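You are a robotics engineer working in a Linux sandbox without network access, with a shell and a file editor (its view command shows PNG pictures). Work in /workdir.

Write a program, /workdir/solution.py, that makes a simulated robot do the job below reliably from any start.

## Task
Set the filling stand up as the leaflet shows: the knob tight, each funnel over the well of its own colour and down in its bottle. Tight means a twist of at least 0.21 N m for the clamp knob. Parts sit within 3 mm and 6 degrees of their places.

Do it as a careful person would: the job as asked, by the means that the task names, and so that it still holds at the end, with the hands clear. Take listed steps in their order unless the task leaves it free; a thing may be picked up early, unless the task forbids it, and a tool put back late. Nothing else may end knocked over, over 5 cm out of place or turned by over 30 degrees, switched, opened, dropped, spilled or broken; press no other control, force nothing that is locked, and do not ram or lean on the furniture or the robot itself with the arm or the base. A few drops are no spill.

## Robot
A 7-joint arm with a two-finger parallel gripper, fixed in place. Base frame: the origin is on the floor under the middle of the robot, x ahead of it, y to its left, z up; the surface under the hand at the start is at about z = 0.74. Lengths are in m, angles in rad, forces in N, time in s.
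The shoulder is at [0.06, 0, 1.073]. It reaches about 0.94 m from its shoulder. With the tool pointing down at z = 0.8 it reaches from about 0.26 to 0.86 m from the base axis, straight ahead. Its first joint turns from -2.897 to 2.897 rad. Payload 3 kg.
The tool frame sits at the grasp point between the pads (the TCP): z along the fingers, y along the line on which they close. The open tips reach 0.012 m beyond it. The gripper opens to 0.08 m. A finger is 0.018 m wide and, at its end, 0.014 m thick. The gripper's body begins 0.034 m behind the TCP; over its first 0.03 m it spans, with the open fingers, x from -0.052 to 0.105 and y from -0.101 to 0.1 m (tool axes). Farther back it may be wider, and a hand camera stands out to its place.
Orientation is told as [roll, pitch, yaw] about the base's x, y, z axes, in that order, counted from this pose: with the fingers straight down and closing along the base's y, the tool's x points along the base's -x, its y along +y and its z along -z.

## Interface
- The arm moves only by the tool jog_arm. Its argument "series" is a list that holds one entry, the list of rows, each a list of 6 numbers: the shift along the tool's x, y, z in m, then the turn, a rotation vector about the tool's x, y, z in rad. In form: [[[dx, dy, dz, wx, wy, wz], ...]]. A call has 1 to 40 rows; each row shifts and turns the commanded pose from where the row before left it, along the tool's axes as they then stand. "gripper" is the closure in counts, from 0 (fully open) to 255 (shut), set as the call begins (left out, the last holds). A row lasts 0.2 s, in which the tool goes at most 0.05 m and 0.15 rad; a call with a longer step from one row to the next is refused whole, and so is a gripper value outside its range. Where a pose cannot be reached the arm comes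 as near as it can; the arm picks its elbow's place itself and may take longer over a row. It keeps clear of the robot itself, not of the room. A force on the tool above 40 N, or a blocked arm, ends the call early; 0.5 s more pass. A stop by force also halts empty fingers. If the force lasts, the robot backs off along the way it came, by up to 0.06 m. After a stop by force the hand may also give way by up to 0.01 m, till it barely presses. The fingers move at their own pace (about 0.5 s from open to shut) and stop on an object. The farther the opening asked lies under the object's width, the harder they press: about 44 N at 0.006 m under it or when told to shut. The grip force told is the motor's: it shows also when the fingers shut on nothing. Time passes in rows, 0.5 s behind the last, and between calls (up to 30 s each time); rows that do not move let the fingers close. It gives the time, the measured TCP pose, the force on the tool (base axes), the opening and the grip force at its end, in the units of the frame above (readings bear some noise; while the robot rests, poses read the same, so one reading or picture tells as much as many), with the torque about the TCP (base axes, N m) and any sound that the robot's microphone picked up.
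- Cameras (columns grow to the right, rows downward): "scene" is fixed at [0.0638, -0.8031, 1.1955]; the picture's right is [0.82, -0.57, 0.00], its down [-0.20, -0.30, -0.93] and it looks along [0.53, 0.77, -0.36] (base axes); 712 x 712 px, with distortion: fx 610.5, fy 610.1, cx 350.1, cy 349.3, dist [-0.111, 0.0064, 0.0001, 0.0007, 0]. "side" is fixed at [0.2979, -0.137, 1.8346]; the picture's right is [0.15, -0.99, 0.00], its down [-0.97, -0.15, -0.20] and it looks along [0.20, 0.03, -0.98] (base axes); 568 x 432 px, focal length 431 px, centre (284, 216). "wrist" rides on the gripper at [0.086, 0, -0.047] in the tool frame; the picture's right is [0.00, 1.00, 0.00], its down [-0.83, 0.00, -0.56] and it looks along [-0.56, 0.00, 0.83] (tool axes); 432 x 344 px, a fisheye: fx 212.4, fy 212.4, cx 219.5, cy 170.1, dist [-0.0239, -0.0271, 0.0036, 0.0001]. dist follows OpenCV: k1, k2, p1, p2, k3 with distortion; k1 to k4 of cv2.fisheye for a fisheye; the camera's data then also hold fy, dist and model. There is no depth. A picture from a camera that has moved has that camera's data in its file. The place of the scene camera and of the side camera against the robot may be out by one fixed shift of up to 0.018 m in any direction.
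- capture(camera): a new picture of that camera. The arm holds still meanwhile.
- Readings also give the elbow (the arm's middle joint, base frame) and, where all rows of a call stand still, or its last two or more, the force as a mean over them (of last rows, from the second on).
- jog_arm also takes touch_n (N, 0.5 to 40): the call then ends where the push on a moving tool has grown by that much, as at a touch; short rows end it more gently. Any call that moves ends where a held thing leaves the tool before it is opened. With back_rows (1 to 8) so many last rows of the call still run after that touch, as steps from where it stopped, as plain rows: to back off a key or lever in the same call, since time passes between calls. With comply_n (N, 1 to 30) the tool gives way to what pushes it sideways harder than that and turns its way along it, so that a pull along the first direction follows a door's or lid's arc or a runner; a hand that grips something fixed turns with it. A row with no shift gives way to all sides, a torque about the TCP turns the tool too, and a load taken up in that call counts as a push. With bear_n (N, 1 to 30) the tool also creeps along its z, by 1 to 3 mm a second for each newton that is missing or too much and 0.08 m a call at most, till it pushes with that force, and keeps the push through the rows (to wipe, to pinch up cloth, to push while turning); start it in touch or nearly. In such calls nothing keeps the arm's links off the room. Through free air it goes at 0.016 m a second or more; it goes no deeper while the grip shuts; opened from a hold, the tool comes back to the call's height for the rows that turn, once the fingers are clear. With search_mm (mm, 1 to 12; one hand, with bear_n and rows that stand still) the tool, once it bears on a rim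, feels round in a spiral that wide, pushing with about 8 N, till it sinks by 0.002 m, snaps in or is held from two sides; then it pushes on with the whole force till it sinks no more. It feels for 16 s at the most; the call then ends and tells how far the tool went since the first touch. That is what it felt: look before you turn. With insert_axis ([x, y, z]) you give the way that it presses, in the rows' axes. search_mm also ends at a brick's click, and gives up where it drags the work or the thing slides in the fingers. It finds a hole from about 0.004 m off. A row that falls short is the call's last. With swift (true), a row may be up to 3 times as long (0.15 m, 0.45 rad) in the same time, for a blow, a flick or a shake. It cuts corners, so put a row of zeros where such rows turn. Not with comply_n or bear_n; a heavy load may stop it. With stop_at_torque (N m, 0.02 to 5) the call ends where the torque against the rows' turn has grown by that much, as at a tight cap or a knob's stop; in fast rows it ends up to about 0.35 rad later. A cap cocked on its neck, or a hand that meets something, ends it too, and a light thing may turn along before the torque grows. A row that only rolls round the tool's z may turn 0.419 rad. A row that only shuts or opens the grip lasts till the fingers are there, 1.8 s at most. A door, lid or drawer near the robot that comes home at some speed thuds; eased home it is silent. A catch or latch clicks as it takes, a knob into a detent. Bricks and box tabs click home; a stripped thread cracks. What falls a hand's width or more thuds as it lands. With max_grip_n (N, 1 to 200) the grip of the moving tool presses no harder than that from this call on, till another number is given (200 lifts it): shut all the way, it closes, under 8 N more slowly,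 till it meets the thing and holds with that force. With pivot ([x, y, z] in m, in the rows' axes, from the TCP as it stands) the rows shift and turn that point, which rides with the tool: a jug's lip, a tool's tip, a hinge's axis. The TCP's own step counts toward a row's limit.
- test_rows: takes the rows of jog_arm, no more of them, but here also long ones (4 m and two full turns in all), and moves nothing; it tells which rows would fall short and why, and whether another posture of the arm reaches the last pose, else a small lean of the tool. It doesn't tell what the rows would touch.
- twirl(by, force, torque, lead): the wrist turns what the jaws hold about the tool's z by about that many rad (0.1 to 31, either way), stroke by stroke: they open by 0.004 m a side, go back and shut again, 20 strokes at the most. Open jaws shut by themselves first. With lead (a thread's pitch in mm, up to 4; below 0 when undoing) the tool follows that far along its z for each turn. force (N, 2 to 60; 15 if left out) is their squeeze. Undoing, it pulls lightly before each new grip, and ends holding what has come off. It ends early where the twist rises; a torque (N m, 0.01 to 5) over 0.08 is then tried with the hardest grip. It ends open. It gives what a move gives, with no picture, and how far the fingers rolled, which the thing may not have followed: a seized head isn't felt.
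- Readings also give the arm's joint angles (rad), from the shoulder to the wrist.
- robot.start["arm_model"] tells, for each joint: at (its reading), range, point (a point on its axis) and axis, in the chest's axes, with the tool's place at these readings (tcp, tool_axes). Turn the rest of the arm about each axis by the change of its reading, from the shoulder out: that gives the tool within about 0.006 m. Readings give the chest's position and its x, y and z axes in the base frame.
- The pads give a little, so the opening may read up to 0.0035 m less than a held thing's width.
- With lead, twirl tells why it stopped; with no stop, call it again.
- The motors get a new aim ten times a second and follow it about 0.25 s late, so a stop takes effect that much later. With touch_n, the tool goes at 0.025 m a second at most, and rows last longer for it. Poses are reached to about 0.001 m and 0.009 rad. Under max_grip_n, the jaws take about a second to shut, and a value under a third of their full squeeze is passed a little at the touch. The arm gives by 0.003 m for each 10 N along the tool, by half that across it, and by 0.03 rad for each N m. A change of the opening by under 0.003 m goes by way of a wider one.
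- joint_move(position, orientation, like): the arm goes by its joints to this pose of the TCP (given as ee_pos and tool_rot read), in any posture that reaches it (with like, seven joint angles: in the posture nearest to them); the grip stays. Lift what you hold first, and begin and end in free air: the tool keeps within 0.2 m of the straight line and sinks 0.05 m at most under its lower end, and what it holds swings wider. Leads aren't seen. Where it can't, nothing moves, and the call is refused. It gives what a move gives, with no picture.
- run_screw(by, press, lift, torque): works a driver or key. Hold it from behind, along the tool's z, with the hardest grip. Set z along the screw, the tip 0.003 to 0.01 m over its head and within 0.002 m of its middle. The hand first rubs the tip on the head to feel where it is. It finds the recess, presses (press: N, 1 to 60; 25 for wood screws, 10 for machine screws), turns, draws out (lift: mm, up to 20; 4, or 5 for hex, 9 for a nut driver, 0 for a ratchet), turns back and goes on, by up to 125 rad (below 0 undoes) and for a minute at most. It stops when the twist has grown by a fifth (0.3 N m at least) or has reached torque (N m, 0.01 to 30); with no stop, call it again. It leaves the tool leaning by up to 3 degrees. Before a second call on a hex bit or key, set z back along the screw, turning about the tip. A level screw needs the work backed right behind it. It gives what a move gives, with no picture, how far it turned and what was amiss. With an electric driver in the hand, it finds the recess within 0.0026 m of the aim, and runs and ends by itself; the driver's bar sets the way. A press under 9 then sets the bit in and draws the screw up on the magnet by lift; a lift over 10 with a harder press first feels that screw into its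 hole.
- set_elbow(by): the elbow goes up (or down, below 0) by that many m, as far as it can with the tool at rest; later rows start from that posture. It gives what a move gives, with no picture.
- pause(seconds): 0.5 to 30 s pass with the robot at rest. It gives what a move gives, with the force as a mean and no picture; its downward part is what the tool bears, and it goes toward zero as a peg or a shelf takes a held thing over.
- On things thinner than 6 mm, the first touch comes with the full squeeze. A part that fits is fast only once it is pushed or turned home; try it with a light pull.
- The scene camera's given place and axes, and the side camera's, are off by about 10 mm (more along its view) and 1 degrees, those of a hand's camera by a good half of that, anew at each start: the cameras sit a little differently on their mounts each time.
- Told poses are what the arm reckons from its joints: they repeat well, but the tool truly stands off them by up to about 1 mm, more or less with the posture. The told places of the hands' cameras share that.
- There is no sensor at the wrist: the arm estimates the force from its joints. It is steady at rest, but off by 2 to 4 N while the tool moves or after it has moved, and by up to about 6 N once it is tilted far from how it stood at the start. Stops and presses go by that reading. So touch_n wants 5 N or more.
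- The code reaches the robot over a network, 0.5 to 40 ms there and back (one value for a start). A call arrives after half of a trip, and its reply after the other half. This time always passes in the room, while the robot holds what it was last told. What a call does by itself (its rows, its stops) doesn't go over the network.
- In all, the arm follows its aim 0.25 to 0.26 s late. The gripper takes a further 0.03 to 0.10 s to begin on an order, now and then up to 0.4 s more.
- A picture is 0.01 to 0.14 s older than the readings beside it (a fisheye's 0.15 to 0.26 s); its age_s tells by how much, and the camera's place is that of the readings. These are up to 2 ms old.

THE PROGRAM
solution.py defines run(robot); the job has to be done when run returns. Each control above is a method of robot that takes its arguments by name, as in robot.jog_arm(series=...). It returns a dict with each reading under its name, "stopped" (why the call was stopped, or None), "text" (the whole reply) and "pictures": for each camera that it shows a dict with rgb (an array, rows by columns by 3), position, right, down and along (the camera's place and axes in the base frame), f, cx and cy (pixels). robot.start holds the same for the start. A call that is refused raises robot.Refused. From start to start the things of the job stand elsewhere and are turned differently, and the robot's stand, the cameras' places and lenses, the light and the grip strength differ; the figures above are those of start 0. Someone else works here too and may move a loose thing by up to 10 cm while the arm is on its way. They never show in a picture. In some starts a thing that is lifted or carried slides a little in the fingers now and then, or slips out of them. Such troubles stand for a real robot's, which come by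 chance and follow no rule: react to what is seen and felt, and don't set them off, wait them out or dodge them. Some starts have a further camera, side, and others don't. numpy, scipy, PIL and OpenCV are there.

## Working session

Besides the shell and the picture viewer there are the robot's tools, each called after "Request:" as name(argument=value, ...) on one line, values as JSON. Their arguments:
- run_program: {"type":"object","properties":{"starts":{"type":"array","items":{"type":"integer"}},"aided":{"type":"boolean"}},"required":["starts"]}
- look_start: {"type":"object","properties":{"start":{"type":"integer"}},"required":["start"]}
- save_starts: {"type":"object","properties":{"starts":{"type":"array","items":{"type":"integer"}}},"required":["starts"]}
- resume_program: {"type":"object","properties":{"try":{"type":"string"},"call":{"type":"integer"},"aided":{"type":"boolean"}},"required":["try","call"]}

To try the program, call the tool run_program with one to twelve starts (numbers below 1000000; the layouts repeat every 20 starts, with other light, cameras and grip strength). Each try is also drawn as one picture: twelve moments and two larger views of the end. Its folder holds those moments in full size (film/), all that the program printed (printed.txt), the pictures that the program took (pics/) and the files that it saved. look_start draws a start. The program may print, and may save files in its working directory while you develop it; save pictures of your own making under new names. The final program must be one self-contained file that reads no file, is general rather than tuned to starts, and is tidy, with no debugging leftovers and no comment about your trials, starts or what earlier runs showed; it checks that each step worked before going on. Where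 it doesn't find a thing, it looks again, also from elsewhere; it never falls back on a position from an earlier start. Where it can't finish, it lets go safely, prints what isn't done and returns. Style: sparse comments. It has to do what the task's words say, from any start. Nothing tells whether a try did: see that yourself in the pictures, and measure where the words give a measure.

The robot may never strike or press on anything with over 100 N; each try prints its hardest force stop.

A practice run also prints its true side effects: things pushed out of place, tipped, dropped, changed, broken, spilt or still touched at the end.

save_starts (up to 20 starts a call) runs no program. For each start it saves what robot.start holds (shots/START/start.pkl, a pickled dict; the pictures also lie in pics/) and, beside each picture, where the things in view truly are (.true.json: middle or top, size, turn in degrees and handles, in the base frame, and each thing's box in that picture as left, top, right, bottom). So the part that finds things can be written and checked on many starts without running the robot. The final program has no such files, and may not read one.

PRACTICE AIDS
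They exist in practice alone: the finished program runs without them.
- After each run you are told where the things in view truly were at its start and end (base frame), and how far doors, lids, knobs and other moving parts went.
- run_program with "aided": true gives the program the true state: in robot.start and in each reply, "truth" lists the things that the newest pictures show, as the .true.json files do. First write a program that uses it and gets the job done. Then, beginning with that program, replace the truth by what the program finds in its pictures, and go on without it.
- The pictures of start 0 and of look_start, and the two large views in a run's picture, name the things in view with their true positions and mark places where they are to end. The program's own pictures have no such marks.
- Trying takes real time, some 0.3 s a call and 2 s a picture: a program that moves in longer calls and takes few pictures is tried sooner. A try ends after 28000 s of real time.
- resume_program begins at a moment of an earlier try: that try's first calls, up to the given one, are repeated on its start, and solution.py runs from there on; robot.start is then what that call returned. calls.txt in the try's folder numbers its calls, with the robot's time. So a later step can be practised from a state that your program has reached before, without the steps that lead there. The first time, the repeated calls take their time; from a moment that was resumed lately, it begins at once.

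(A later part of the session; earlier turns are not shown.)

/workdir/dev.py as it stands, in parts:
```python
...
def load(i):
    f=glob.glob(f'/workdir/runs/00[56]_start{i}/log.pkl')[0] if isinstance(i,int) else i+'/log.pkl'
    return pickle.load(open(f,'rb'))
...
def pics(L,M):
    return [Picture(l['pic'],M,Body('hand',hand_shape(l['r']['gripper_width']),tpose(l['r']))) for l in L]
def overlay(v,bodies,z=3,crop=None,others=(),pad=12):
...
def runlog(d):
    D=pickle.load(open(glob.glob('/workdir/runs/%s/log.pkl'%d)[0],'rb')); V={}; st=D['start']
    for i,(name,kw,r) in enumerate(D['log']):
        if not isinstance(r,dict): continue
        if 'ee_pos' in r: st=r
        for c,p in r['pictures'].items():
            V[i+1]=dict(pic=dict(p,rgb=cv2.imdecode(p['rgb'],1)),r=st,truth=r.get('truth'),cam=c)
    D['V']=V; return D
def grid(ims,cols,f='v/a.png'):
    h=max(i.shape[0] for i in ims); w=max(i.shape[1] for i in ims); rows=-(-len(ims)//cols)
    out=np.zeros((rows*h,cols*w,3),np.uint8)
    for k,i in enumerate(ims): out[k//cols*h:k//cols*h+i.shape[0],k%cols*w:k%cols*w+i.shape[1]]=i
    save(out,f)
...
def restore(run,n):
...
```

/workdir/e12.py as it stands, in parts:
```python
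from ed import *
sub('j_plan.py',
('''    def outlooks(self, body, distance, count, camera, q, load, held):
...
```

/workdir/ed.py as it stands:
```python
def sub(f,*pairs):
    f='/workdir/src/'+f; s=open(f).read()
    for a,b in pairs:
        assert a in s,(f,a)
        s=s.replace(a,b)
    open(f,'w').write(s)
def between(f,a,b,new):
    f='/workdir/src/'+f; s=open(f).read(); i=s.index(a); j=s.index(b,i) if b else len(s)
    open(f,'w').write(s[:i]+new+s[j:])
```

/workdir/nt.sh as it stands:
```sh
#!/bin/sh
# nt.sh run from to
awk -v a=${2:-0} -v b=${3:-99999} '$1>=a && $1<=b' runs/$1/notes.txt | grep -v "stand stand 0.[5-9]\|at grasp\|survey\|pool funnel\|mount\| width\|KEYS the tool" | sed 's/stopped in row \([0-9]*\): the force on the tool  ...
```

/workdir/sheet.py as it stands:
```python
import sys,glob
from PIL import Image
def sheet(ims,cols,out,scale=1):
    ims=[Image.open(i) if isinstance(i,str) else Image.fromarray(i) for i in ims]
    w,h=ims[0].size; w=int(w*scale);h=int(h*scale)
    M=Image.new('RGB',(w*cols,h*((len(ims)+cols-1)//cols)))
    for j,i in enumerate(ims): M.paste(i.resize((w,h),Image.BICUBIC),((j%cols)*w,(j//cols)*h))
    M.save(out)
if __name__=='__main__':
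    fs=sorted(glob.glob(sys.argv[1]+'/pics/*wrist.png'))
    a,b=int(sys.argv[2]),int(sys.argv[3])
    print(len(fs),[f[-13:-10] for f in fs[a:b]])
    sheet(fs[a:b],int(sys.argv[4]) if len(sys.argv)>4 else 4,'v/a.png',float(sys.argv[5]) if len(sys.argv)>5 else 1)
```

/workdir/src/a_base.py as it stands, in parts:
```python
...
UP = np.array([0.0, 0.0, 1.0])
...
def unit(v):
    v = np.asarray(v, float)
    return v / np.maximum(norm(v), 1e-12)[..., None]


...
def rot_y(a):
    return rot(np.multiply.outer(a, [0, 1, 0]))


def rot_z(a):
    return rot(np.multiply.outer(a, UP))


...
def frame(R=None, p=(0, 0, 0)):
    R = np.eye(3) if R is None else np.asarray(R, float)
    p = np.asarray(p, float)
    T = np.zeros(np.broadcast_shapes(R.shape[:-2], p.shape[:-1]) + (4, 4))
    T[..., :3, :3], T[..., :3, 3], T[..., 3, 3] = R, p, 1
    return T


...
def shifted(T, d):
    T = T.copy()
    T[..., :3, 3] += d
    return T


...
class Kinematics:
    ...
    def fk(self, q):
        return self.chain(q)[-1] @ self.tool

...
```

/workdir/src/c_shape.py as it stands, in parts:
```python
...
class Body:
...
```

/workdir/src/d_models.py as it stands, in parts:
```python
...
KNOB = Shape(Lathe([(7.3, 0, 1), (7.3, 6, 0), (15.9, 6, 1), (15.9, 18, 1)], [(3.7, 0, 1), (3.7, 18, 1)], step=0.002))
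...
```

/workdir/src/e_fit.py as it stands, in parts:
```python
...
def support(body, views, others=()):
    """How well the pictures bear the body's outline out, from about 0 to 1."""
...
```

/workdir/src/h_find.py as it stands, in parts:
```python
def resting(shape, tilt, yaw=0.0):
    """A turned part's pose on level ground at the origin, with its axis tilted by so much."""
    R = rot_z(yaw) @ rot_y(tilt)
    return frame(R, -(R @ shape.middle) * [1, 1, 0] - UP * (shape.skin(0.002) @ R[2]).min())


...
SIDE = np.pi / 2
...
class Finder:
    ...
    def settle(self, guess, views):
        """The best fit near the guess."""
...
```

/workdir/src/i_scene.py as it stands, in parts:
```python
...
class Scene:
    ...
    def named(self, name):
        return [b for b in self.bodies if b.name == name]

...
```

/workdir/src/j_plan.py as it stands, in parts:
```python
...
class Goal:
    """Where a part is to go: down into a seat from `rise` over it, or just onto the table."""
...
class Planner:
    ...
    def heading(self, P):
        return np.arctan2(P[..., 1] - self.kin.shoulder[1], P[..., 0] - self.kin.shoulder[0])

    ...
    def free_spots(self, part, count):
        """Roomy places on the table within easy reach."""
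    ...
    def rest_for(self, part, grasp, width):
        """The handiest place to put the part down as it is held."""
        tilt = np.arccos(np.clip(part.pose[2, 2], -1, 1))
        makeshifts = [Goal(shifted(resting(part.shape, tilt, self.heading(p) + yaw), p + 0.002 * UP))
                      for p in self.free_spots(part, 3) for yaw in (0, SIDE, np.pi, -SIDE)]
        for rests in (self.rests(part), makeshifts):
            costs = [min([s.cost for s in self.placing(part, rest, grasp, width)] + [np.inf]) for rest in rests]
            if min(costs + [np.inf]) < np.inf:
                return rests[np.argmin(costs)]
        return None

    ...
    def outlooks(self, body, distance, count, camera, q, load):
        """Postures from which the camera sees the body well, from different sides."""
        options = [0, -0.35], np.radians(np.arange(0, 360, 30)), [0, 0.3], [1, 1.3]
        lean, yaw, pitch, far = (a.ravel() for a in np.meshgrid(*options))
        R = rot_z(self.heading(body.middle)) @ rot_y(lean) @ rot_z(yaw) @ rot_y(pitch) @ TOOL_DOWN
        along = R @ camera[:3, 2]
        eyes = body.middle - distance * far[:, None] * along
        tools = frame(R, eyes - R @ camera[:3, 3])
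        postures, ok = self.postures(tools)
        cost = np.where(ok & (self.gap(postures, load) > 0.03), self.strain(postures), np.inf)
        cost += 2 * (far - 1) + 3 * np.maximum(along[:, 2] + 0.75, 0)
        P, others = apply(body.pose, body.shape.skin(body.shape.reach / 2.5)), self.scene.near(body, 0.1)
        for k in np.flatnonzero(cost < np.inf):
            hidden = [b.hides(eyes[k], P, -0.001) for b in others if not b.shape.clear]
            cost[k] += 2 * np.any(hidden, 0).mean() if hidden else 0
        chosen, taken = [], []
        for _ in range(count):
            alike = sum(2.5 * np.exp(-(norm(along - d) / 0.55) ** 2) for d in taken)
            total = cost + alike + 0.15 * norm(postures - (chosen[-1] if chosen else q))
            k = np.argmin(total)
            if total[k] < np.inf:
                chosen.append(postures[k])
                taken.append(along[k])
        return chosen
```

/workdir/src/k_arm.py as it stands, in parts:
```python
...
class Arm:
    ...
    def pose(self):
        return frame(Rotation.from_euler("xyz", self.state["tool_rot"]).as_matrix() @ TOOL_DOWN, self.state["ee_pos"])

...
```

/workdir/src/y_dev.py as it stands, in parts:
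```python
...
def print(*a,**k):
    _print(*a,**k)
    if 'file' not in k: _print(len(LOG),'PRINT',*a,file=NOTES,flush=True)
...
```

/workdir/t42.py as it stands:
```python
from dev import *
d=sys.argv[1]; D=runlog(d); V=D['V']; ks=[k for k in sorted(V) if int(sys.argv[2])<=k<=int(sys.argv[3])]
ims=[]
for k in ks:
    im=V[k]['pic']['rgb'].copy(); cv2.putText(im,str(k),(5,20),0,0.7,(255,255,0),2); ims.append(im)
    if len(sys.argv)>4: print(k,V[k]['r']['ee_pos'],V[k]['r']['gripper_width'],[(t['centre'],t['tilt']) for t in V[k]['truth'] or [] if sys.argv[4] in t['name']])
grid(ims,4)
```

View /workdir/v/a.png

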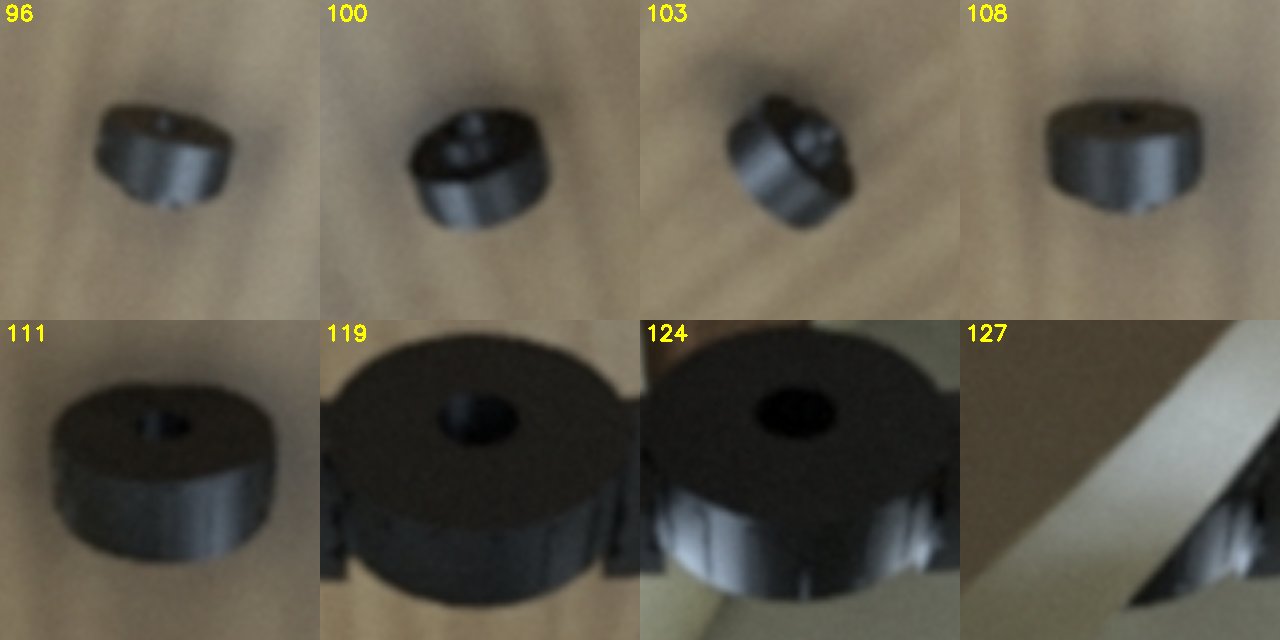

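```bash
cd /workdir && export OMP_NUM_THREADS=1 OPENBLAS_NUM_THREADS=1 && cat src/e_fit.py; grep -n "confirm knob\|find again knob" runs/0[23]*/notes.txt | grep -v " t0\.[0-9]" | cut -c1-150 | tail -40
```

```text
def sample(image, uv, mode=cv2.INTER_LINEAR):
    flat = np.asarray(uv, np.float32).reshape(-1, 2)
    n = len(flat)
    maps = np.resize(flat, (n // 1024 + 1, 1024, 2)) if n else np.zeros((1, 1, 2), np.float32)
    out = cv2.remap(image, maps, None, mode, borderMode=cv2.BORDER_CONSTANT)
    return out.reshape((-1,) + image.shape[2:])[:n].reshape(uv.shape[:-1] + image.shape[2:])


def blur(image, sigma):
    return cv2.GaussianBlur(image, (0, 0), sigma)


def gradient(image):
    return [cv2.Sobel(image, cv2.CV_32F, 1 - k, k, scale=1 / 8) for k in (0, 1)]


def probe(n):
    """What an edge with the normal n looks like in a picture's field."""
    return np.stack([n[..., 0] ** 2 - n[..., 1] ** 2, 2 * n[..., 0] * n[..., 1]], -1)


class Picture(View):
    """A view made ready for finding edges; `hand` is the gripper as it stood."""

    def __init__(self, pic, mount, hand):
        super().__init__(pic, mount)
        self.hand, self.fields = hand, {}
        self.log = blur(np.log(self.rgb.astype(np.float32) + 25), 0.6)
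        y, x = np.mgrid[:self.h, :self.w]
        lit = (x > 2) & (y > 2) & (x < self.w - 3) & (y < self.h - 3)
        if self.fisheye:
            lit &= np.hypot(x - self.c[0], y - self.c[1]) < self.f[0] - 4
        self.lit = self.free = lit.astype(np.uint8)
        self.grain = float(np.sqrt(np.median(sum(g * g for g in gradient(self.log)).mean(2)[lit])))

    def contrast(self):
        """Edge direction as a doubled-angle vector, near unit length on a plain edge."""
        gx, gy = gradient(self.log)
        flow = blur(np.dstack([(gx * gx - gy * gy).mean(2), (2 * gx * gy).mean(2), (gx * gx + gy * gy).mean(2)]), 0.7)
        return flow[..., :2] / (flow[..., 2:] + (2 * self.grain + 0.006) ** 2)

    def shimmer(self):
        """The same for the faint, thin edges of glass, measured against the texture around them."""
        tones = np.dstack([self.log.mean(2), 2.5 * (self.log[..., 2] - self.log[..., 0])])
        gx, gy = (g - 0.8 * blur(g, 2) for g in gradient(tones))
        energy = (gx * gx + gy * gy).sum(2) + 1e-7
        flow = np.dstack([(gx * gx - gy * gy).sum(2), (2 * gx * gy).sum(2)])
        flow /= (energy + 4 * np.exp(blur(np.log(energy), 6)) + 100 * energy * blur(energy, 1))[..., None]
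        return 2.5 * (flow - 0.9 * blur(flow, 3.5))

    def spots(self, bright):
        """For each pixel, how far off the nearest white highlight is, or the nearest dark dot on grey."""
        if (bright, "spots") not in self.fields:
            if bright:
                white = blur(self.rgb.min(2).astype(np.float32), 0.6)
                marked = white > np.maximum(cv2.morphologyEx(white, cv2.MORPH_OPEN, np.ones((17, 17))) + 55, 160)
            else:
                ring = (np.abs(np.hypot(*np.mgrid[-4:5, -4:5]) - 4) < 0.5).astype(np.uint8)
                grey = self.log.mean(2)
                marked = (cv2.erode(grey, ring) > grey + 0.12) & (blur(np.ptp(self.log, axis=2), 2) < 0.27)
            marked = marked * cv2.erode(self.free, np.ones((3, 3)))
            self.fields[bright, "spots"] = np.minimum(cv2.distanceTransform(1 - marked, cv2.DIST_L2, 3), 500)
        return self.fields[bright, "spots"]

    def field(self, clear, sigma=0):
        if (clear, sigma) not in self.fields:
            self.fields[clear, sigma] = blur(self.field(clear), sigma) if sigma else \
                ((self.shimmer() if clear else self.contrast()) * self.free[..., None]).astype(np.float32)
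        return self.fields[clear, sigma]

    def fresh(self, hand=None):
        """A copy on which things that are already explained can be blotted out."""
        twin = copy.copy(self)
        twin.hand, twin.free, twin.fields = hand or self.hand, self.lit.copy(), {}
        twin.cover(twin.hand)
        return twin

    def cover(self, body):
        uv = np.stack(np.meshgrid(np.arange(1, self.w + 1, 3), np.arange(1, self.h + 1, 3)), -1)
        far = self.eye + self.rays(uv).reshape(-1, 3) * (norm(body.middle - self.eye) + body.shape.reach)
        hidden = body.hides(self.eye, far, 0.002).reshape(uv.shape[:2]).astype(np.uint8)
        self.free[cv2.dilate(np.kron(hidden, np.ones((3, 3), np.uint8)), np.ones((3, 3)))[:self.h, :self.w] > 0] = 0
        self.fields = {}

    def wipe(self, body, others=()):
        P, D = self.outline(body, others)
        ends = np.stack([self.project(P + s * D) for s in (-0.0045, 0.0045)], 1)
        cv2.polylines(self.free, np.round(ends[(ends > -100).all((1, 2))]).astype(np.int32), False, 0, 4)
        self.fields = {}

    def canvas(self, clear):
        """The field with even streaks taken out, and beside it where it can be trusted."""
        if (clear, "canvas") not in self.fields:
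            free, flow = self.free.astype(np.float32)[..., None], self.field(clear)
            self.fields[clear, "canvas"] = blur(np.dstack([flow - 0.7 * blur(flow, 5) * free, free]), 0.8)
        return self.fields[clear, "canvas"]

    def sees(self, P, others=()):
        seen = sample(self.lit, self.project(P), cv2.INTER_NEAREST) > 0
        for body, slack in [(self.hand, 0.002)] + [(b, 0.001) for b in others]:
            k = np.flatnonzero(seen)
            if len(k):
                seen[k] = ~body.hides(self.eye, P[k], slack)
        return seen

    def outline(self, body, others=()):
        P, D = body.shape.edges(apply(inv(body.pose), self.eye[None])[0])
        P, D = apply(body.pose, P), D @ body.pose[:3, :3].T
        keep = self.sees(P, others) & (norm(np.cross(D, unit(P - self.eye))) > 0.3)
        return P[keep], D[keep]

    def across(self, P, D):
        uv = self.project(P)
        t = unit(self.project(P + 0.0003 * D) - uv)
        return uv, t[..., ::-1] * [-1, 1]

    def response(self, P, D, clear=False, sigma=0):
        uv, n = self.across(P, D)
        return (sample(self.field(clear, sigma), uv) * probe(n)).sum(-1)

    def nearest_edge(self, uv, n, spread, clear):
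        s = np.arange(-8, 8.01, 0.5)
        along = n[:, None, None, ::-1] * [-1, 1] * np.array([-1.2, 0, 1.2])[:, None]
        line = uv[:, None, None] + s[:, None, None] * n[:, None, None] + along
        if clear:
            g, noise = np.maximum((sample(self.field(True), line).mean(2) * probe(n)[:, None]).sum(2), 0), 0.5
        else:
            g = (np.gradient(sample(self.log, line, cv2.INTER_CUBIC).mean(2), 0.5, axis=1) ** 2).mean(2)
            g, noise = np.sqrt(g), 2 * self.grain + 0.01
        g = np.sqrt(ndimage.gaussian_filter1d(g * g, 0.6, axis=1))
        a, b, c = g[:, :-2], g[:, 1:-1], g[:, 2:]
        strength = b * b / (b * b + noise ** 2) * ((b > a) & (b >= c))
        at = s[1:-1] + 0.25 * (a - c) / np.minimum(a - 2 * b + c, -1e-9) * (strength > 0)
        k = np.argmax(strength * b ** 0.3 * np.exp(-0.5 * (at / spread) ** 2), 1)
        rows = np.arange(len(uv))
        return at[rows, k], strength[rows, k] * sample(self.free, uv, cv2.INTER_NEAREST)


def nudge(pose, pivot, twist):
    """The pose turned about `pivot` and shifted, by twists (shift, rotation vector) in the base axes."""
    R = rot(twist[..., 3:])
    return frame(R, pivot - R @ pivot + twist[..., :3]) @ pose


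def freedom(shift, turn=(0, 0, 0), axes=np.eye(3)):
    """The twists by which a pose is uncertain, one row for each way."""
    rows = [np.r_[s * a, 0, 0, 0] for s, a in zip(shift, axes.T) if s]
    return np.array(rows + [np.r_[0, 0, 0, t * a] for t, a in zip(turn, axes.T) if t]).reshape(-1, 6)


def support(body, views, others=()):
    """How well the pictures bear the body's outline out, from about 0 to 1."""
    total, count = 0.0, 30.0
    for v in views:
        P, D = v.outline(body, others)
        if len(P):
            pixels = 0.003 * v.f[0] / max(norm(body.middle - v.eye), 0.2)
            total += pixels * v.response(P, D, body.shape.clear).sum()
            count += pixels * (0.3 + 0.7 * sample(v.free, v.project(P), cv2.INTER_NEAREST)).sum()
    return total / count


def shown(body, views, others=()):
    """The share of the body's outline that the pictures can show."""
    whole = sum(len(body.shape.edges(apply(inv(body.pose), v.eye[None])[0])[0]) for v in views)
    return sum(len(v.outline(body, others)[0]) for v in views) / (whole + 1)


def search(body, views, ways, others=(), tries=400, rounds=5, points=260):
    """Random search, narrowing round by round, for the pose whose outline lies on edges."""
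    rng = np.random.default_rng(0)
    mean, cov, pivot = np.zeros(len(ways)), np.eye(len(ways)), body.middle
    best = body
    for turn in range(rounds):
        x = rng.multivariate_normal(mean, cov, tries * (2 if turn == 0 else 1))
        x[0] = mean
        moves = nudge(np.eye(4), pivot, x @ ways)
        back = moves @ body.pose @ inv(best.pose)
        curves = [(v,) + v.outline(best, others) for v in views]
        stride = max(1, sum(len(c[1]) for c in curves) // points)
        score = -0.003 * (x * x).sum(1)
        total = max(1, sum(len(c[1][::stride]) for c in curves))
        spread = np.sqrt(np.diag(cov)) @ np.abs(ways)
        for v, P, D in curves:
            if len(P):
                pixels = (spread[:3].max() + 0.5 * spread[3:].max() * body.shape.reach) * v.f[0] / norm(pivot - v.eye)
                sigma = 2.0 if pixels > 7 else 1.0 if pixels > 2.5 else 0
                turned = D[::stride] @ np.swapaxes(back[:, :3, :3], 1, 2)
                score += v.response(apply(back, P[::stride]), turned, body.shape.clear, sigma).sum(1) / total
        order = np.argsort(-score)[:tries // 16]
        mean = x[order[0]] if turn < 2 else x[order[:8]].mean(0)
        d = x[order] - mean
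        cov = 0.7 * d.T @ d / len(d) + 0.08 * cov
        best = body.at(nudge(body.pose, pivot, mean @ ways))
    return best


def pull(body, view, ways, others, spread):
    """Normal equations for the steps along the ways that bring the outline onto the nearest edges."""
    P, D = view.outline(body, others)
    if len(P) < 5:
        return np.zeros((len(ways), len(ways) + 1))
    uv, n = view.across(P, D)
    off, strength = view.nearest_edge(uv, n, spread, body.shape.clear)
    flow = ways[:, None, :3] + np.cross(ways[:, None, 3:], P - body.middle)
    J = ((view.project(P + 0.01 * flow) - uv) * n).sum(-1) / 0.01
    return J * strength / (1 + (off / (0.7 * spread)) ** 2) ** 2 @ np.c_[J.T, off]


def refine(body, views, ways, others=(), spreads=(2.5, 1.8, 1.2, 1.0, 0.8)):
    x, start, pivot = np.zeros(len(ways)), body.pose, body.middle
    for spread in spreads:
        N = 2 * np.c_[np.eye(len(ways)), -x] + sum(pull(body, v, ways, others, spread) for v in views)
        x = x + 1.2 * np.linalg.solve(N[:, :-1], N[:, -1])
        body = body.at(nudge(start, pivot, x @ ways))
    body.score = support(body, views, others)
    return body


def fit(body, views, ways, others=(), **effort):
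    return refine(search(body, views, ways, others, **effort), views, ways, others)
runs/022_start35/notes.txt:63:246 confirm knob 0.62 at[0.641, -0.247, 0.749] t7.8; (1.1mm 4.6deg)
runs/022_start35/notes.txt:69:271 confirm knob 0.15 at[0.6, -0.21, 0.752] t18.5; (55.4mm 10.7deg)
runs/022_start35/notes.txt:71:287 find again knob 0.22 knob 0.89 at[0.578, -0.236, 0.748] t3.6;
runs/024_start55/notes.txt:67:274 find again knob 0.22 knob 0.71 at[0.642, -0.248, 0.749] t8.2;
runs/024_start55/notes.txt:69:288 confirm knob 0.49 at[0.642, -0.247, 0.749] t8.2; (1.0mm 1.5deg)
runs/028_start115/notes.txt:79:316 confirm knob 0.63 at[0.663, -0.099, 0.954] t38.8; (2.7mm 38.8deg)
runs/031_start135/notes.txt:43:168 find again knob 0.18
runs/031_start135/notes.txt:66:233 confirm knob 0.63 at[0.642, -0.248, 0.75] t8.7; (0.9mm 1.5deg)
runs/033_start149/notes.txt:72:276 confirm knob 0.07 at[0.549, 0.272, 0.75] t7.3; (36.5mm 7.3deg)
runs/033_start149/notes.txt:74:290 find again knob 0.22 knob 0.95 at[0.481, 0.324, 0.748] t1.5;
runs/033_start155/notes.txt:42:168 find again knob 0.18
runs/033_start155/notes.txt:64:233 confirm knob 0.50 at[0.642, -0.247, 0.75] t8.2; (1.7mm 4.1deg)
runs/035_start300/notes.txt:156:563 find again knob 0.22
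runs/035_start300/notes.txt:157:608 find again knob inf knob 0.74 err[-0.5, 0.5, -0.7] t176.0/180;
runs/035_start300/notes.txt:158:619 confirm knob 0.60 err[-0.1, 0.8, -1.5] t177.8/180; (0.9mm 6.1deg)
runs/035_start300/notes.txt:172:670 confirm knob 0.61 err[0.6, -0.2, -1.2] t90.5/90; (4.8mm 13.9deg)
runs/035_start309/notes.txt:87:374 confirm knob 0.48 err[0.2, 0.2, -0.0] t179.0/180; (44.5mm 179.8deg)
runs/035_start309/notes.txt:100:419 confirm knob 0.56 err[0.1, 0.5, -0.7] t88.6/90; (8.5mm 15.4deg)
runs/035_start314/notes.txt:100:345 confirm knob 0.14 err[-2.8, 1.4, -61.6] t16.7/0; (11.5mm 16.7deg)
runs/035_start314/notes.txt:105:362 find again knob 0.22
runs/035_start314/notes.txt:106:409 find again knob inf knob 0.67 err[1.6, -1.4, -2.1] t1.6/0;
runs/035_start318/notes.txt:79:255 confirm knob 0.30 err[-157.7, 50.8, 5.0] t13.2/180; (48.9mm 13.2deg)
runs/035_start318/notes.txt:82:271 find again knob 0.22 knob 0.79 err[0.1, -0.2, -0.7] t176.8/180;
runs/035_start318/notes.txt:84:286 confirm knob 0.63 err[-0.3, -0.3, -0.8] t177.7/180; (0.4mm 3.5deg)
runs/037_start318/notes.txt:2:11 confirm knob 0.60 err[-0.3, -0.1, -0.6] t177.9/180; (0.2mm 1.0deg)
runs/037_start318/notes.txt:14:60 confirm knob 0.72 err[-5.9, 3.9, -102.6] t178.9/178; (0.4mm 0.9deg)
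runs/037_start318/notes.txt:25:103 confirm knob 0.57 err[1.0, 4.9, -1.3] t91.4/90; (20.4mm 174.8deg)
```

```bash
cd /workdir && export OMP_NUM_THREADS=1 OPENBLAS_NUM_THREADS=1 && cat > t88.py <<'E'
from dev import *
ims=[]
for run,n in (('035_start300',670),('035_start309',419),('037_start318',103)):
    D=runlog(run); V=D['V']; ks=[k for k in sorted(V) if k<=n][-3:]
    views=pics([V[k] for k in ks],D['mount']); t=[t for t in V[ks[-1]]['truth'] if 'knob' in t['name']][0]
    F=Finder(views); c=np.array(t['centre']); res=[]
    for a in np.radians(np.arange(0,360,20)):
        R=rot_z(a)@rot_y(SIDE); b=F.settle(Body('knob',KNOB,frame(R,c-R@KNOB.middle)),F.canvases); res.append(b)
    res.sort(key=lambda b:-b.score); best=res[0]; other=[b for b in res if b.pose[:3,2]@best.pose[:3,2]<-0.5][0]
    for b in (best,other):
        print(run,round(b.score,3),b.pose[:3,2],(b.middle-c)*1000,[round(support(b,[v]),2) for v in F.canvases])
        ims+=[overlay(v,[b],z=6,crop=260) for v in views]
grid(ims,6)
E
python3 t88.py
```

```text
035_start300 0.607 [-0.1866  0.9824 -0.0071] [ 0.599  -0.2027 -1.2318] [np.float64(0.61), np.float64(0.57), np.float64(0.55)]
035_start300 0.511 [ 0.1896 -0.9818  0.006 ] [-0.4499  5.6933 -1.3023] [np.float64(0.68), np.float64(0.48), np.float64(0.28)]
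035_start309 0.565 [ 0.8398 -0.5426  0.0197] [ 0.0352  0.5356 -0.6193] [np.float64(0.53), np.float64(0.52), np.float64(0.56)]
035_start309 0.506 [-0.8417  0.5394 -0.025 ] [ 4.9771 -2.6668 -0.4968] [np.float64(0.44), np.float64(0.59), np.float64(0.4)]
037_start318 0.569 [-0.0788 -0.9969 -0.002 ] [ 1.1053  4.759  -1.5259] [np.float64(0.45), np.float64(0.66), np.float64(0.52)]
037_start318 0.517 [0.0289 0.9994 0.0168] [ 0.5575 -0.8315 -1.1312] [np.float64(0.44), np.float64(0.57), np.float64(0.46)]
```

View /workdir/v/a.png

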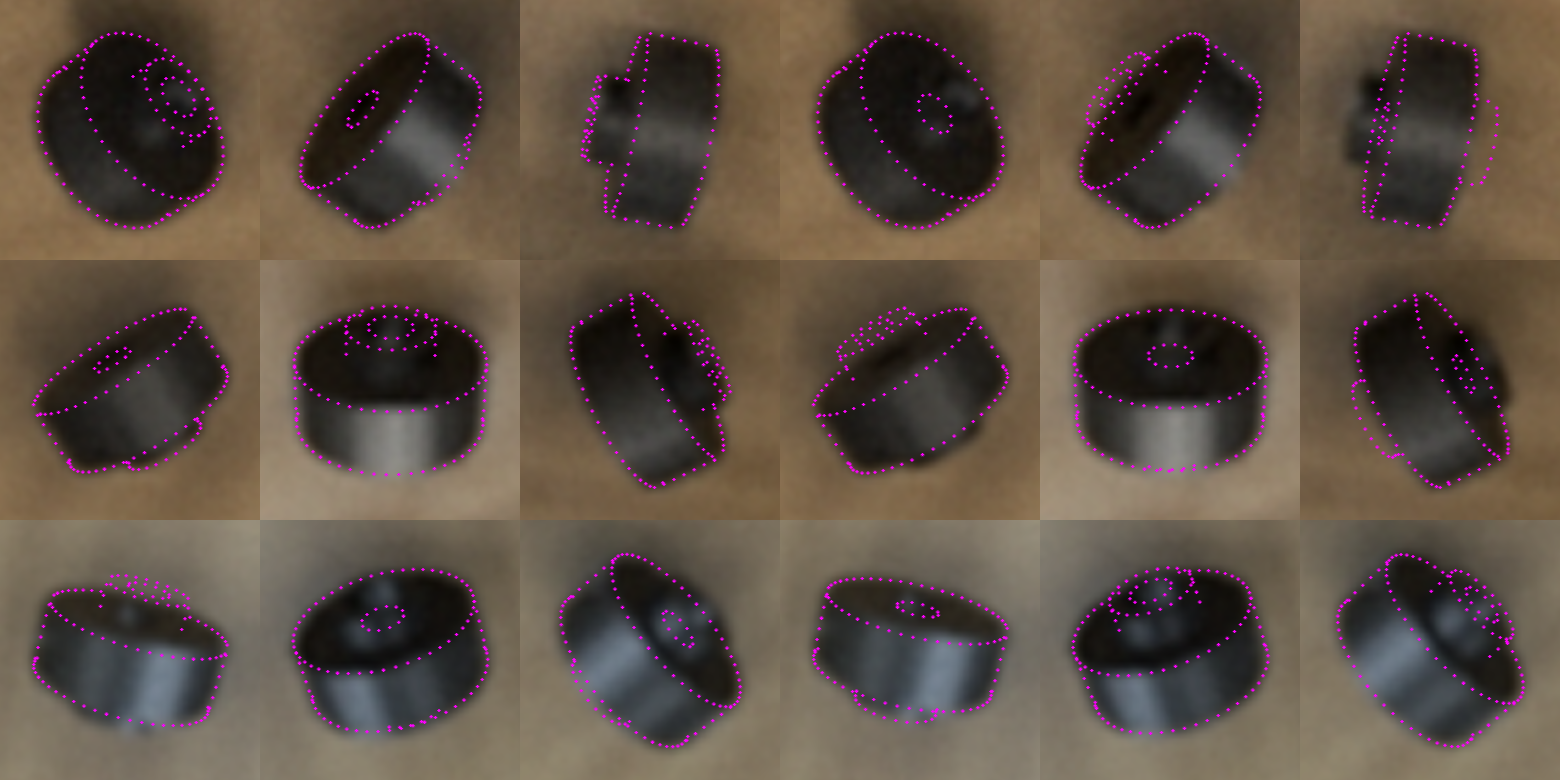

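```bash
cd /workdir && export OMP_NUM_THREADS=1 OPENBLAS_NUM_THREADS=1 && python3 - <<'E'
from ed import sub
sub('j_plan.py',("""        tilt = np.arccos(np.clip(part.pose[2, 2], -1, 1))
        makeshifts = [Goal(shifted(resting(part.shape, tilt, self.heading(p) + yaw), p + 0.002 * UP))
                      for p in self.free_spots(part, 3) for yaw in (0, SIDE, np.pi, -SIDE)]
        for rests in (self.rests(part), makeshifts):
""","""        makeshifts = [[Goal(shifted(resting(part.shape, tilt, self.heading(p) + yaw), p + 0.002 * UP))
                       for p in self.free_spots(part, 3) for yaw in (0, SIDE, np.pi, -SIDE)]
                      for tilt in (np.arccos(np.clip(part.pose[2, 2], -1, 1)), SIDE)]
        for rests in (self.rests(part), *makeshifts):
"""),
("""        cost += 2 * (far - 1) + 3 * np.maximum(along[:, 2] + 0.75, 0)
""","""        cost += 2 * (far - 1) + 3 * np.maximum(along[:, 2] + 0.75, 0)
        if body.name == "knob" and abs(body.pose[2, 2]) < 0.5:
            # Which side a lying knob's hub is on shows only in profile.
            cost += 10 * np.abs(along @ unit(body.pose[:3, 2] * [1, 1, 0]))
"""))
E
cat > t89.py <<'E'
from dev import *
job=restore('035_start318',286); k=job.scene.named('knob')[0]; cam=job.arm.told_camera@job.arm.mount
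for p in ((0.372,-0.37),(0.45,0.05),(0.75,0.1),(0.3,0.5)):
  for a in (0,0.5,1.0,1.57,2.3):
    k.pose=shifted(resting(KNOB,SIDE,a),(*p,0.74))
    qs=job.planner.outlooks(k,0.195,3,cam,job.arm.q,job.load())
    al=[(job.arm.kin.fk(q)@cam)[:3,2] for q in qs]
    print(p,a,[np.round(k.pose[:3,:3].T@x,2).tolist() for x in al])
E
python3 t89.py; ./nt.sh 034_start162 130 330 | head -40
```

```text
(0.372, -0.37) 0 [[0.9, -0.44, -0.01], [0.96, 0.29, -0.05], [0.68, -0.73, -0.02]]
(0.372, -0.37) 0.5 [[0.81, -0.59, -0.03], [0.97, 0.24, -0.05], [0.82, 0.55, -0.11]]
(0.372, -0.37) 1.0 [[0.81, -0.59, -0.03], [0.97, 0.24, 0.07], [0.81, -0.59, -0.03]]
(0.372, -0.37) 1.57 [[0.95, -0.32, 0.02], [0.96, 0.29, -0.05], [0.68, -0.73, -0.1]]
(0.372, -0.37) 2.3 [[0.96, 0.3, 0.01], [0.82, -0.56, -0.02], [0.82, 0.56, 0.02]]
(0.45, 0.05) 0 [[0.87, -0.48, 0.08], [0.87, 0.49, -0.05], [0.87, 0.49, -0.05]]
(0.45, 0.05) 0.5 [[0.95, -0.31, 0.08], [0.96, 0.29, -0.05], [0.82, -0.56, 0.09]]
(0.45, 0.05) 1.0 [[0.9, -0.44, -0.02], [0.96, 0.29, -0.05], [0.96, 0.29, -0.05]]
(0.45, 0.05) 1.57 [[0.82, -0.56, 0.07], [0.96, 0.27, 0.11], [0.81, -0.58, -0.07]]
(0.45, 0.05) 2.3 [[0.82, -0.56, -0.04], [0.96, 0.3, 0.02], [0.68, -0.73, 0.09]]
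(0.75, 0.1) 0 [[0.96, -0.29, 0.04], [0.82, 0.56, -0.08], [0.96, 0.29, -0.04]]
(0.75, 0.1) 0.5 [[0.96, -0.29, 0.05], [0.82, 0.56, -0.09], [0.96, 0.29, -0.05]]
(0.75, 0.1) 1.0 [[0.96, -0.29, 0.06], [0.82, 0.55, -0.11], [0.96, 0.29, -0.06]]
(0.75, 0.1) 1.57 [[0.96, -0.29, 0.04], [0.96, 0.29, -0.04], [0.96, 0.29, -0.04]]
(0.75, 0.1) 2.3 [[0.96, -0.3, -0.02], [0.82, 0.56, 0.03], [0.96, -0.3, -0.02]]
(0.3, 0.5) 0 [[0.96, 0.3, -0.02], [0.82, -0.56, 0.04], [0.61, 0.79, 0.07]]
(0.3, 0.5) 0.5 [[0.96, -0.29, 0.03], [0.82, 0.56, -0.06], [0.95, 0.32, 0.0]]
(0.3, 0.5) 1.0 [[0.96, -0.29, 0.04], [0.87, 0.49, -0.04], [0.82, -0.56, 0.07]]
(0.3, 0.5) 1.57 [[0.77, -0.63, 0.01], [0.96, 0.3, -0.02], [0.82, 0.56, -0.04]]
(0.3, 0.5) 2.3 [[0.96, -0.29, -0.04], [0.82, 0.56, 0.07], [0.61, -0.79, 0.02]]
134 held bottle 0.3015 0.3813 0.0798 [4.18 -0.44 -1.55] (3.7mm 1.1deg)
141 PRINT Trying again: the part has slipped
156 confirm bottle 0.08 at[0.634 0.521 0.815] t0.1; (6.2mm 0.1deg)
171 pool bottle 0.06 at[0.549 0.486 0.822] t0.2;
171 pool bottle 0.15 at[0.59 0.565 0.765] t93.1; bottle 0.13 at[0.56 0.568 0.767] t85.4; bottle 0.10 at[0.399 0.575 0.766] t92.2; bottle 0.06 at[0.549
171 find again bottle 0.22
216 find again bottle inf
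256 find again bottle inf
256 PRINT Stopped: the bottle wasn't found. Not done: bottle bridge knob funnel cup
257 PRINT cpu 64 calls 257 t 381
```

```bash
cd /workdir && export OMP_NUM_THREADS=1 OPENBLAS_NUM_THREADS=1 && sed -i 's/cost += 10 \* np.abs(along @ unit/cost += 4 * np.abs(along @ unit/' src/j_plan.py && python3 t89.py; cat src/g_scan.py; python3 replay.py 034_start162 171 | tail -1; python3 t42.py 034_start162 142 171
```

```text
(0.372, -0.37) 0 [[0.9, -0.44, -0.01], [0.82, 0.56, -0.1], [0.96, 0.28, 0.1]]
(0.372, -0.37) 0.5 [[0.81, -0.59, -0.03], [0.96, 0.28, 0.09], [0.82, 0.55, -0.11]]
(0.372, -0.37) 1.0 [[0.81, -0.59, -0.03], [0.96, 0.28, 0.09], [0.82, 0.54, 0.17]]
(0.372, -0.37) 1.57 [[0.96, 0.29, -0.05], [0.82, -0.56, 0.1], [0.68, -0.73, -0.1]]
(0.372, -0.37) 2.3 [[0.82, 0.56, 0.02], [0.82, -0.56, -0.02], [0.96, -0.3, -0.01]]
(0.45, 0.05) 0 [[0.87, -0.48, 0.08], [0.87, 0.49, -0.05], [0.78, 0.6, 0.21]]
(0.45, 0.05) 0.5 [[0.95, -0.31, 0.08], [0.87, 0.45, 0.19], [0.96, 0.23, -0.19]]
(0.45, 0.05) 1.0 [[0.9, -0.44, -0.02], [0.96, 0.29, -0.05], [0.82, -0.56, 0.1]]
(0.45, 0.05) 1.57 [[0.82, -0.56, 0.07], [0.96, 0.27, 0.11], [0.81, -0.58, -0.07]]
(0.45, 0.05) 2.3 [[0.82, -0.56, -0.04], [0.96, 0.27, -0.13], [0.82, -0.56, -0.04]]
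(0.75, 0.1) 0 [[0.96, -0.29, 0.04], [0.82, 0.56, -0.08], [0.82, -0.56, 0.08]]
(0.75, 0.1) 0.5 [[0.96, -0.29, 0.05], [0.82, 0.56, -0.09], [0.82, -0.56, 0.09]]
(0.75, 0.1) 1.0 [[0.96, -0.29, 0.06], [0.82, 0.55, -0.11], [0.82, -0.55, 0.11]]
(0.75, 0.1) 1.57 [[0.96, -0.29, 0.04], [0.96, 0.29, -0.04], [0.82, 0.53, 0.21]]
(0.75, 0.1) 2.3 [[0.96, -0.3, -0.02], [0.82, 0.56, 0.03], [0.82, -0.51, 0.25]]
(0.3, 0.5) 0 [[0.96, 0.3, -0.02], [0.82, -0.56, 0.04], [0.61, 0.79, 0.07]]
(0.3, 0.5) 0.5 [[0.96, -0.29, 0.03], [0.82, 0.56, -0.06], [0.96, 0.29, -0.03]]
(0.3, 0.5) 1.0 [[0.96, -0.29, 0.04], [0.82, 0.56, -0.07], [0.82, -0.56, 0.07]]
(0.3, 0.5) 1.57 [[0.96, -0.3, 0.02], [0.82, 0.56, -0.04], [0.77, -0.63, 0.01]]
(0.3, 0.5) 2.3 [[0.96, -0.29, -0.04], [0.82, 0.56, 0.07], [0.61, -0.79, 0.02]]


def quadratic(xy):
    x, y = xy.T
    return np.array([np.ones_like(x), x, y, x * x, x * y, y * y])


class Tile:
    """A square of level shifts, over which the picture of a point is taken to move quadratically."""

    def __init__(self, half, cells):
        ticks = (np.arange(cells) + 0.5) * 2 / cells - 1
        knots, grid = (np.stack(np.meshgrid(t, t), -1).reshape(-1, 2) for t in (np.array([-0.85, 0, 0.85]), ticks))
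        self.blend = (np.linalg.pinv(quadratic(knots)) @ quadratic(grid)).astype(np.float32)
        self.knots, self.shifts = (np.c_[a * half, np.zeros(len(a))] for a in (knots, grid))

    def scan(self, body, views, points=64):
        total, count, eyes = 0.0, 0.0, inv(body.pose)
        for v in views:
            P, D = body.shape.edges(apply(eyes, v.eye[None])[0])
            k = np.linspace(0, len(P) - 1, points).astype(int)
            P, D = apply(body.pose, P[k]), D[k] @ body.pose[:3, :3].T
            uv, n = v.across(P[:, None] + self.knots, D[:, None])
            good = (uv > -1e3).all((1, 2)) & (norm(np.cross(D, unit(P - v.eye))) > 0.3)
            if good.sum() > 4:
                terms = np.concatenate([uv, probe(n)], -1)[good].astype(np.float32)
                x, y, c, s = np.moveaxis(terms, -1, 0) @ self.blend
                f = cv2.remap(v.canvas(body.shape.clear), x, y, cv2.INTER_LINEAR)
                weight = 1 / norm(body.middle - v.eye) ** 2 / points
                total = total + weight * (f[..., 0] * c + f[..., 1] * s).sum(0)
                count = count + weight * f[..., 2].sum(0)
        nearest = max([1 / norm(body.middle - v.eye) ** 2 for v in views] + [1])
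        return total / (count + 0.5 * nearest) * np.ones(len(self.shifts))


def facing(views, point, most):
    """The nearest views that show the point."""
    seen = [v for v in views if norm(point - v.eye) < 0.7 and norm(v.project(point) - v.c) < 0.95 * v.f[0]]
    return sorted(seen, key=lambda v: norm(point - v.eye) + 0.001 * norm(v.project(point) - v.c))[:most]


def candidates(bodies, views, centres, tile, most, eyes=5):
    """The best few places, apart from each other, for any of the bodies (given at the origin)."""
    rows = []
    for centre in centres:
        near = facing(views, centre + bodies[0].middle * UP, eyes)
        if near:
            scores = np.array([tile.scan(b.at(shifted(b.pose, centre)), near) for b in bodies])
            best, which = scores.max(0), scores.argmax(0)
            rows += [(best[k], which[k], centre + tile.shifts[k]) for k in np.argsort(-best)[:40] if best[k] > 0.03]
    found = []
    for score, k, place in sorted(rows, key=lambda r: -r[0]):
        if len(found) < most and all(norm(place[:2] - f.middle[:2]) > 0.03 for f in found):
            found.append(Body(bodies[k].name, bodies[k].shape, shifted(bodies[k].pose, place), score))
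    return found
halt Halt()
```

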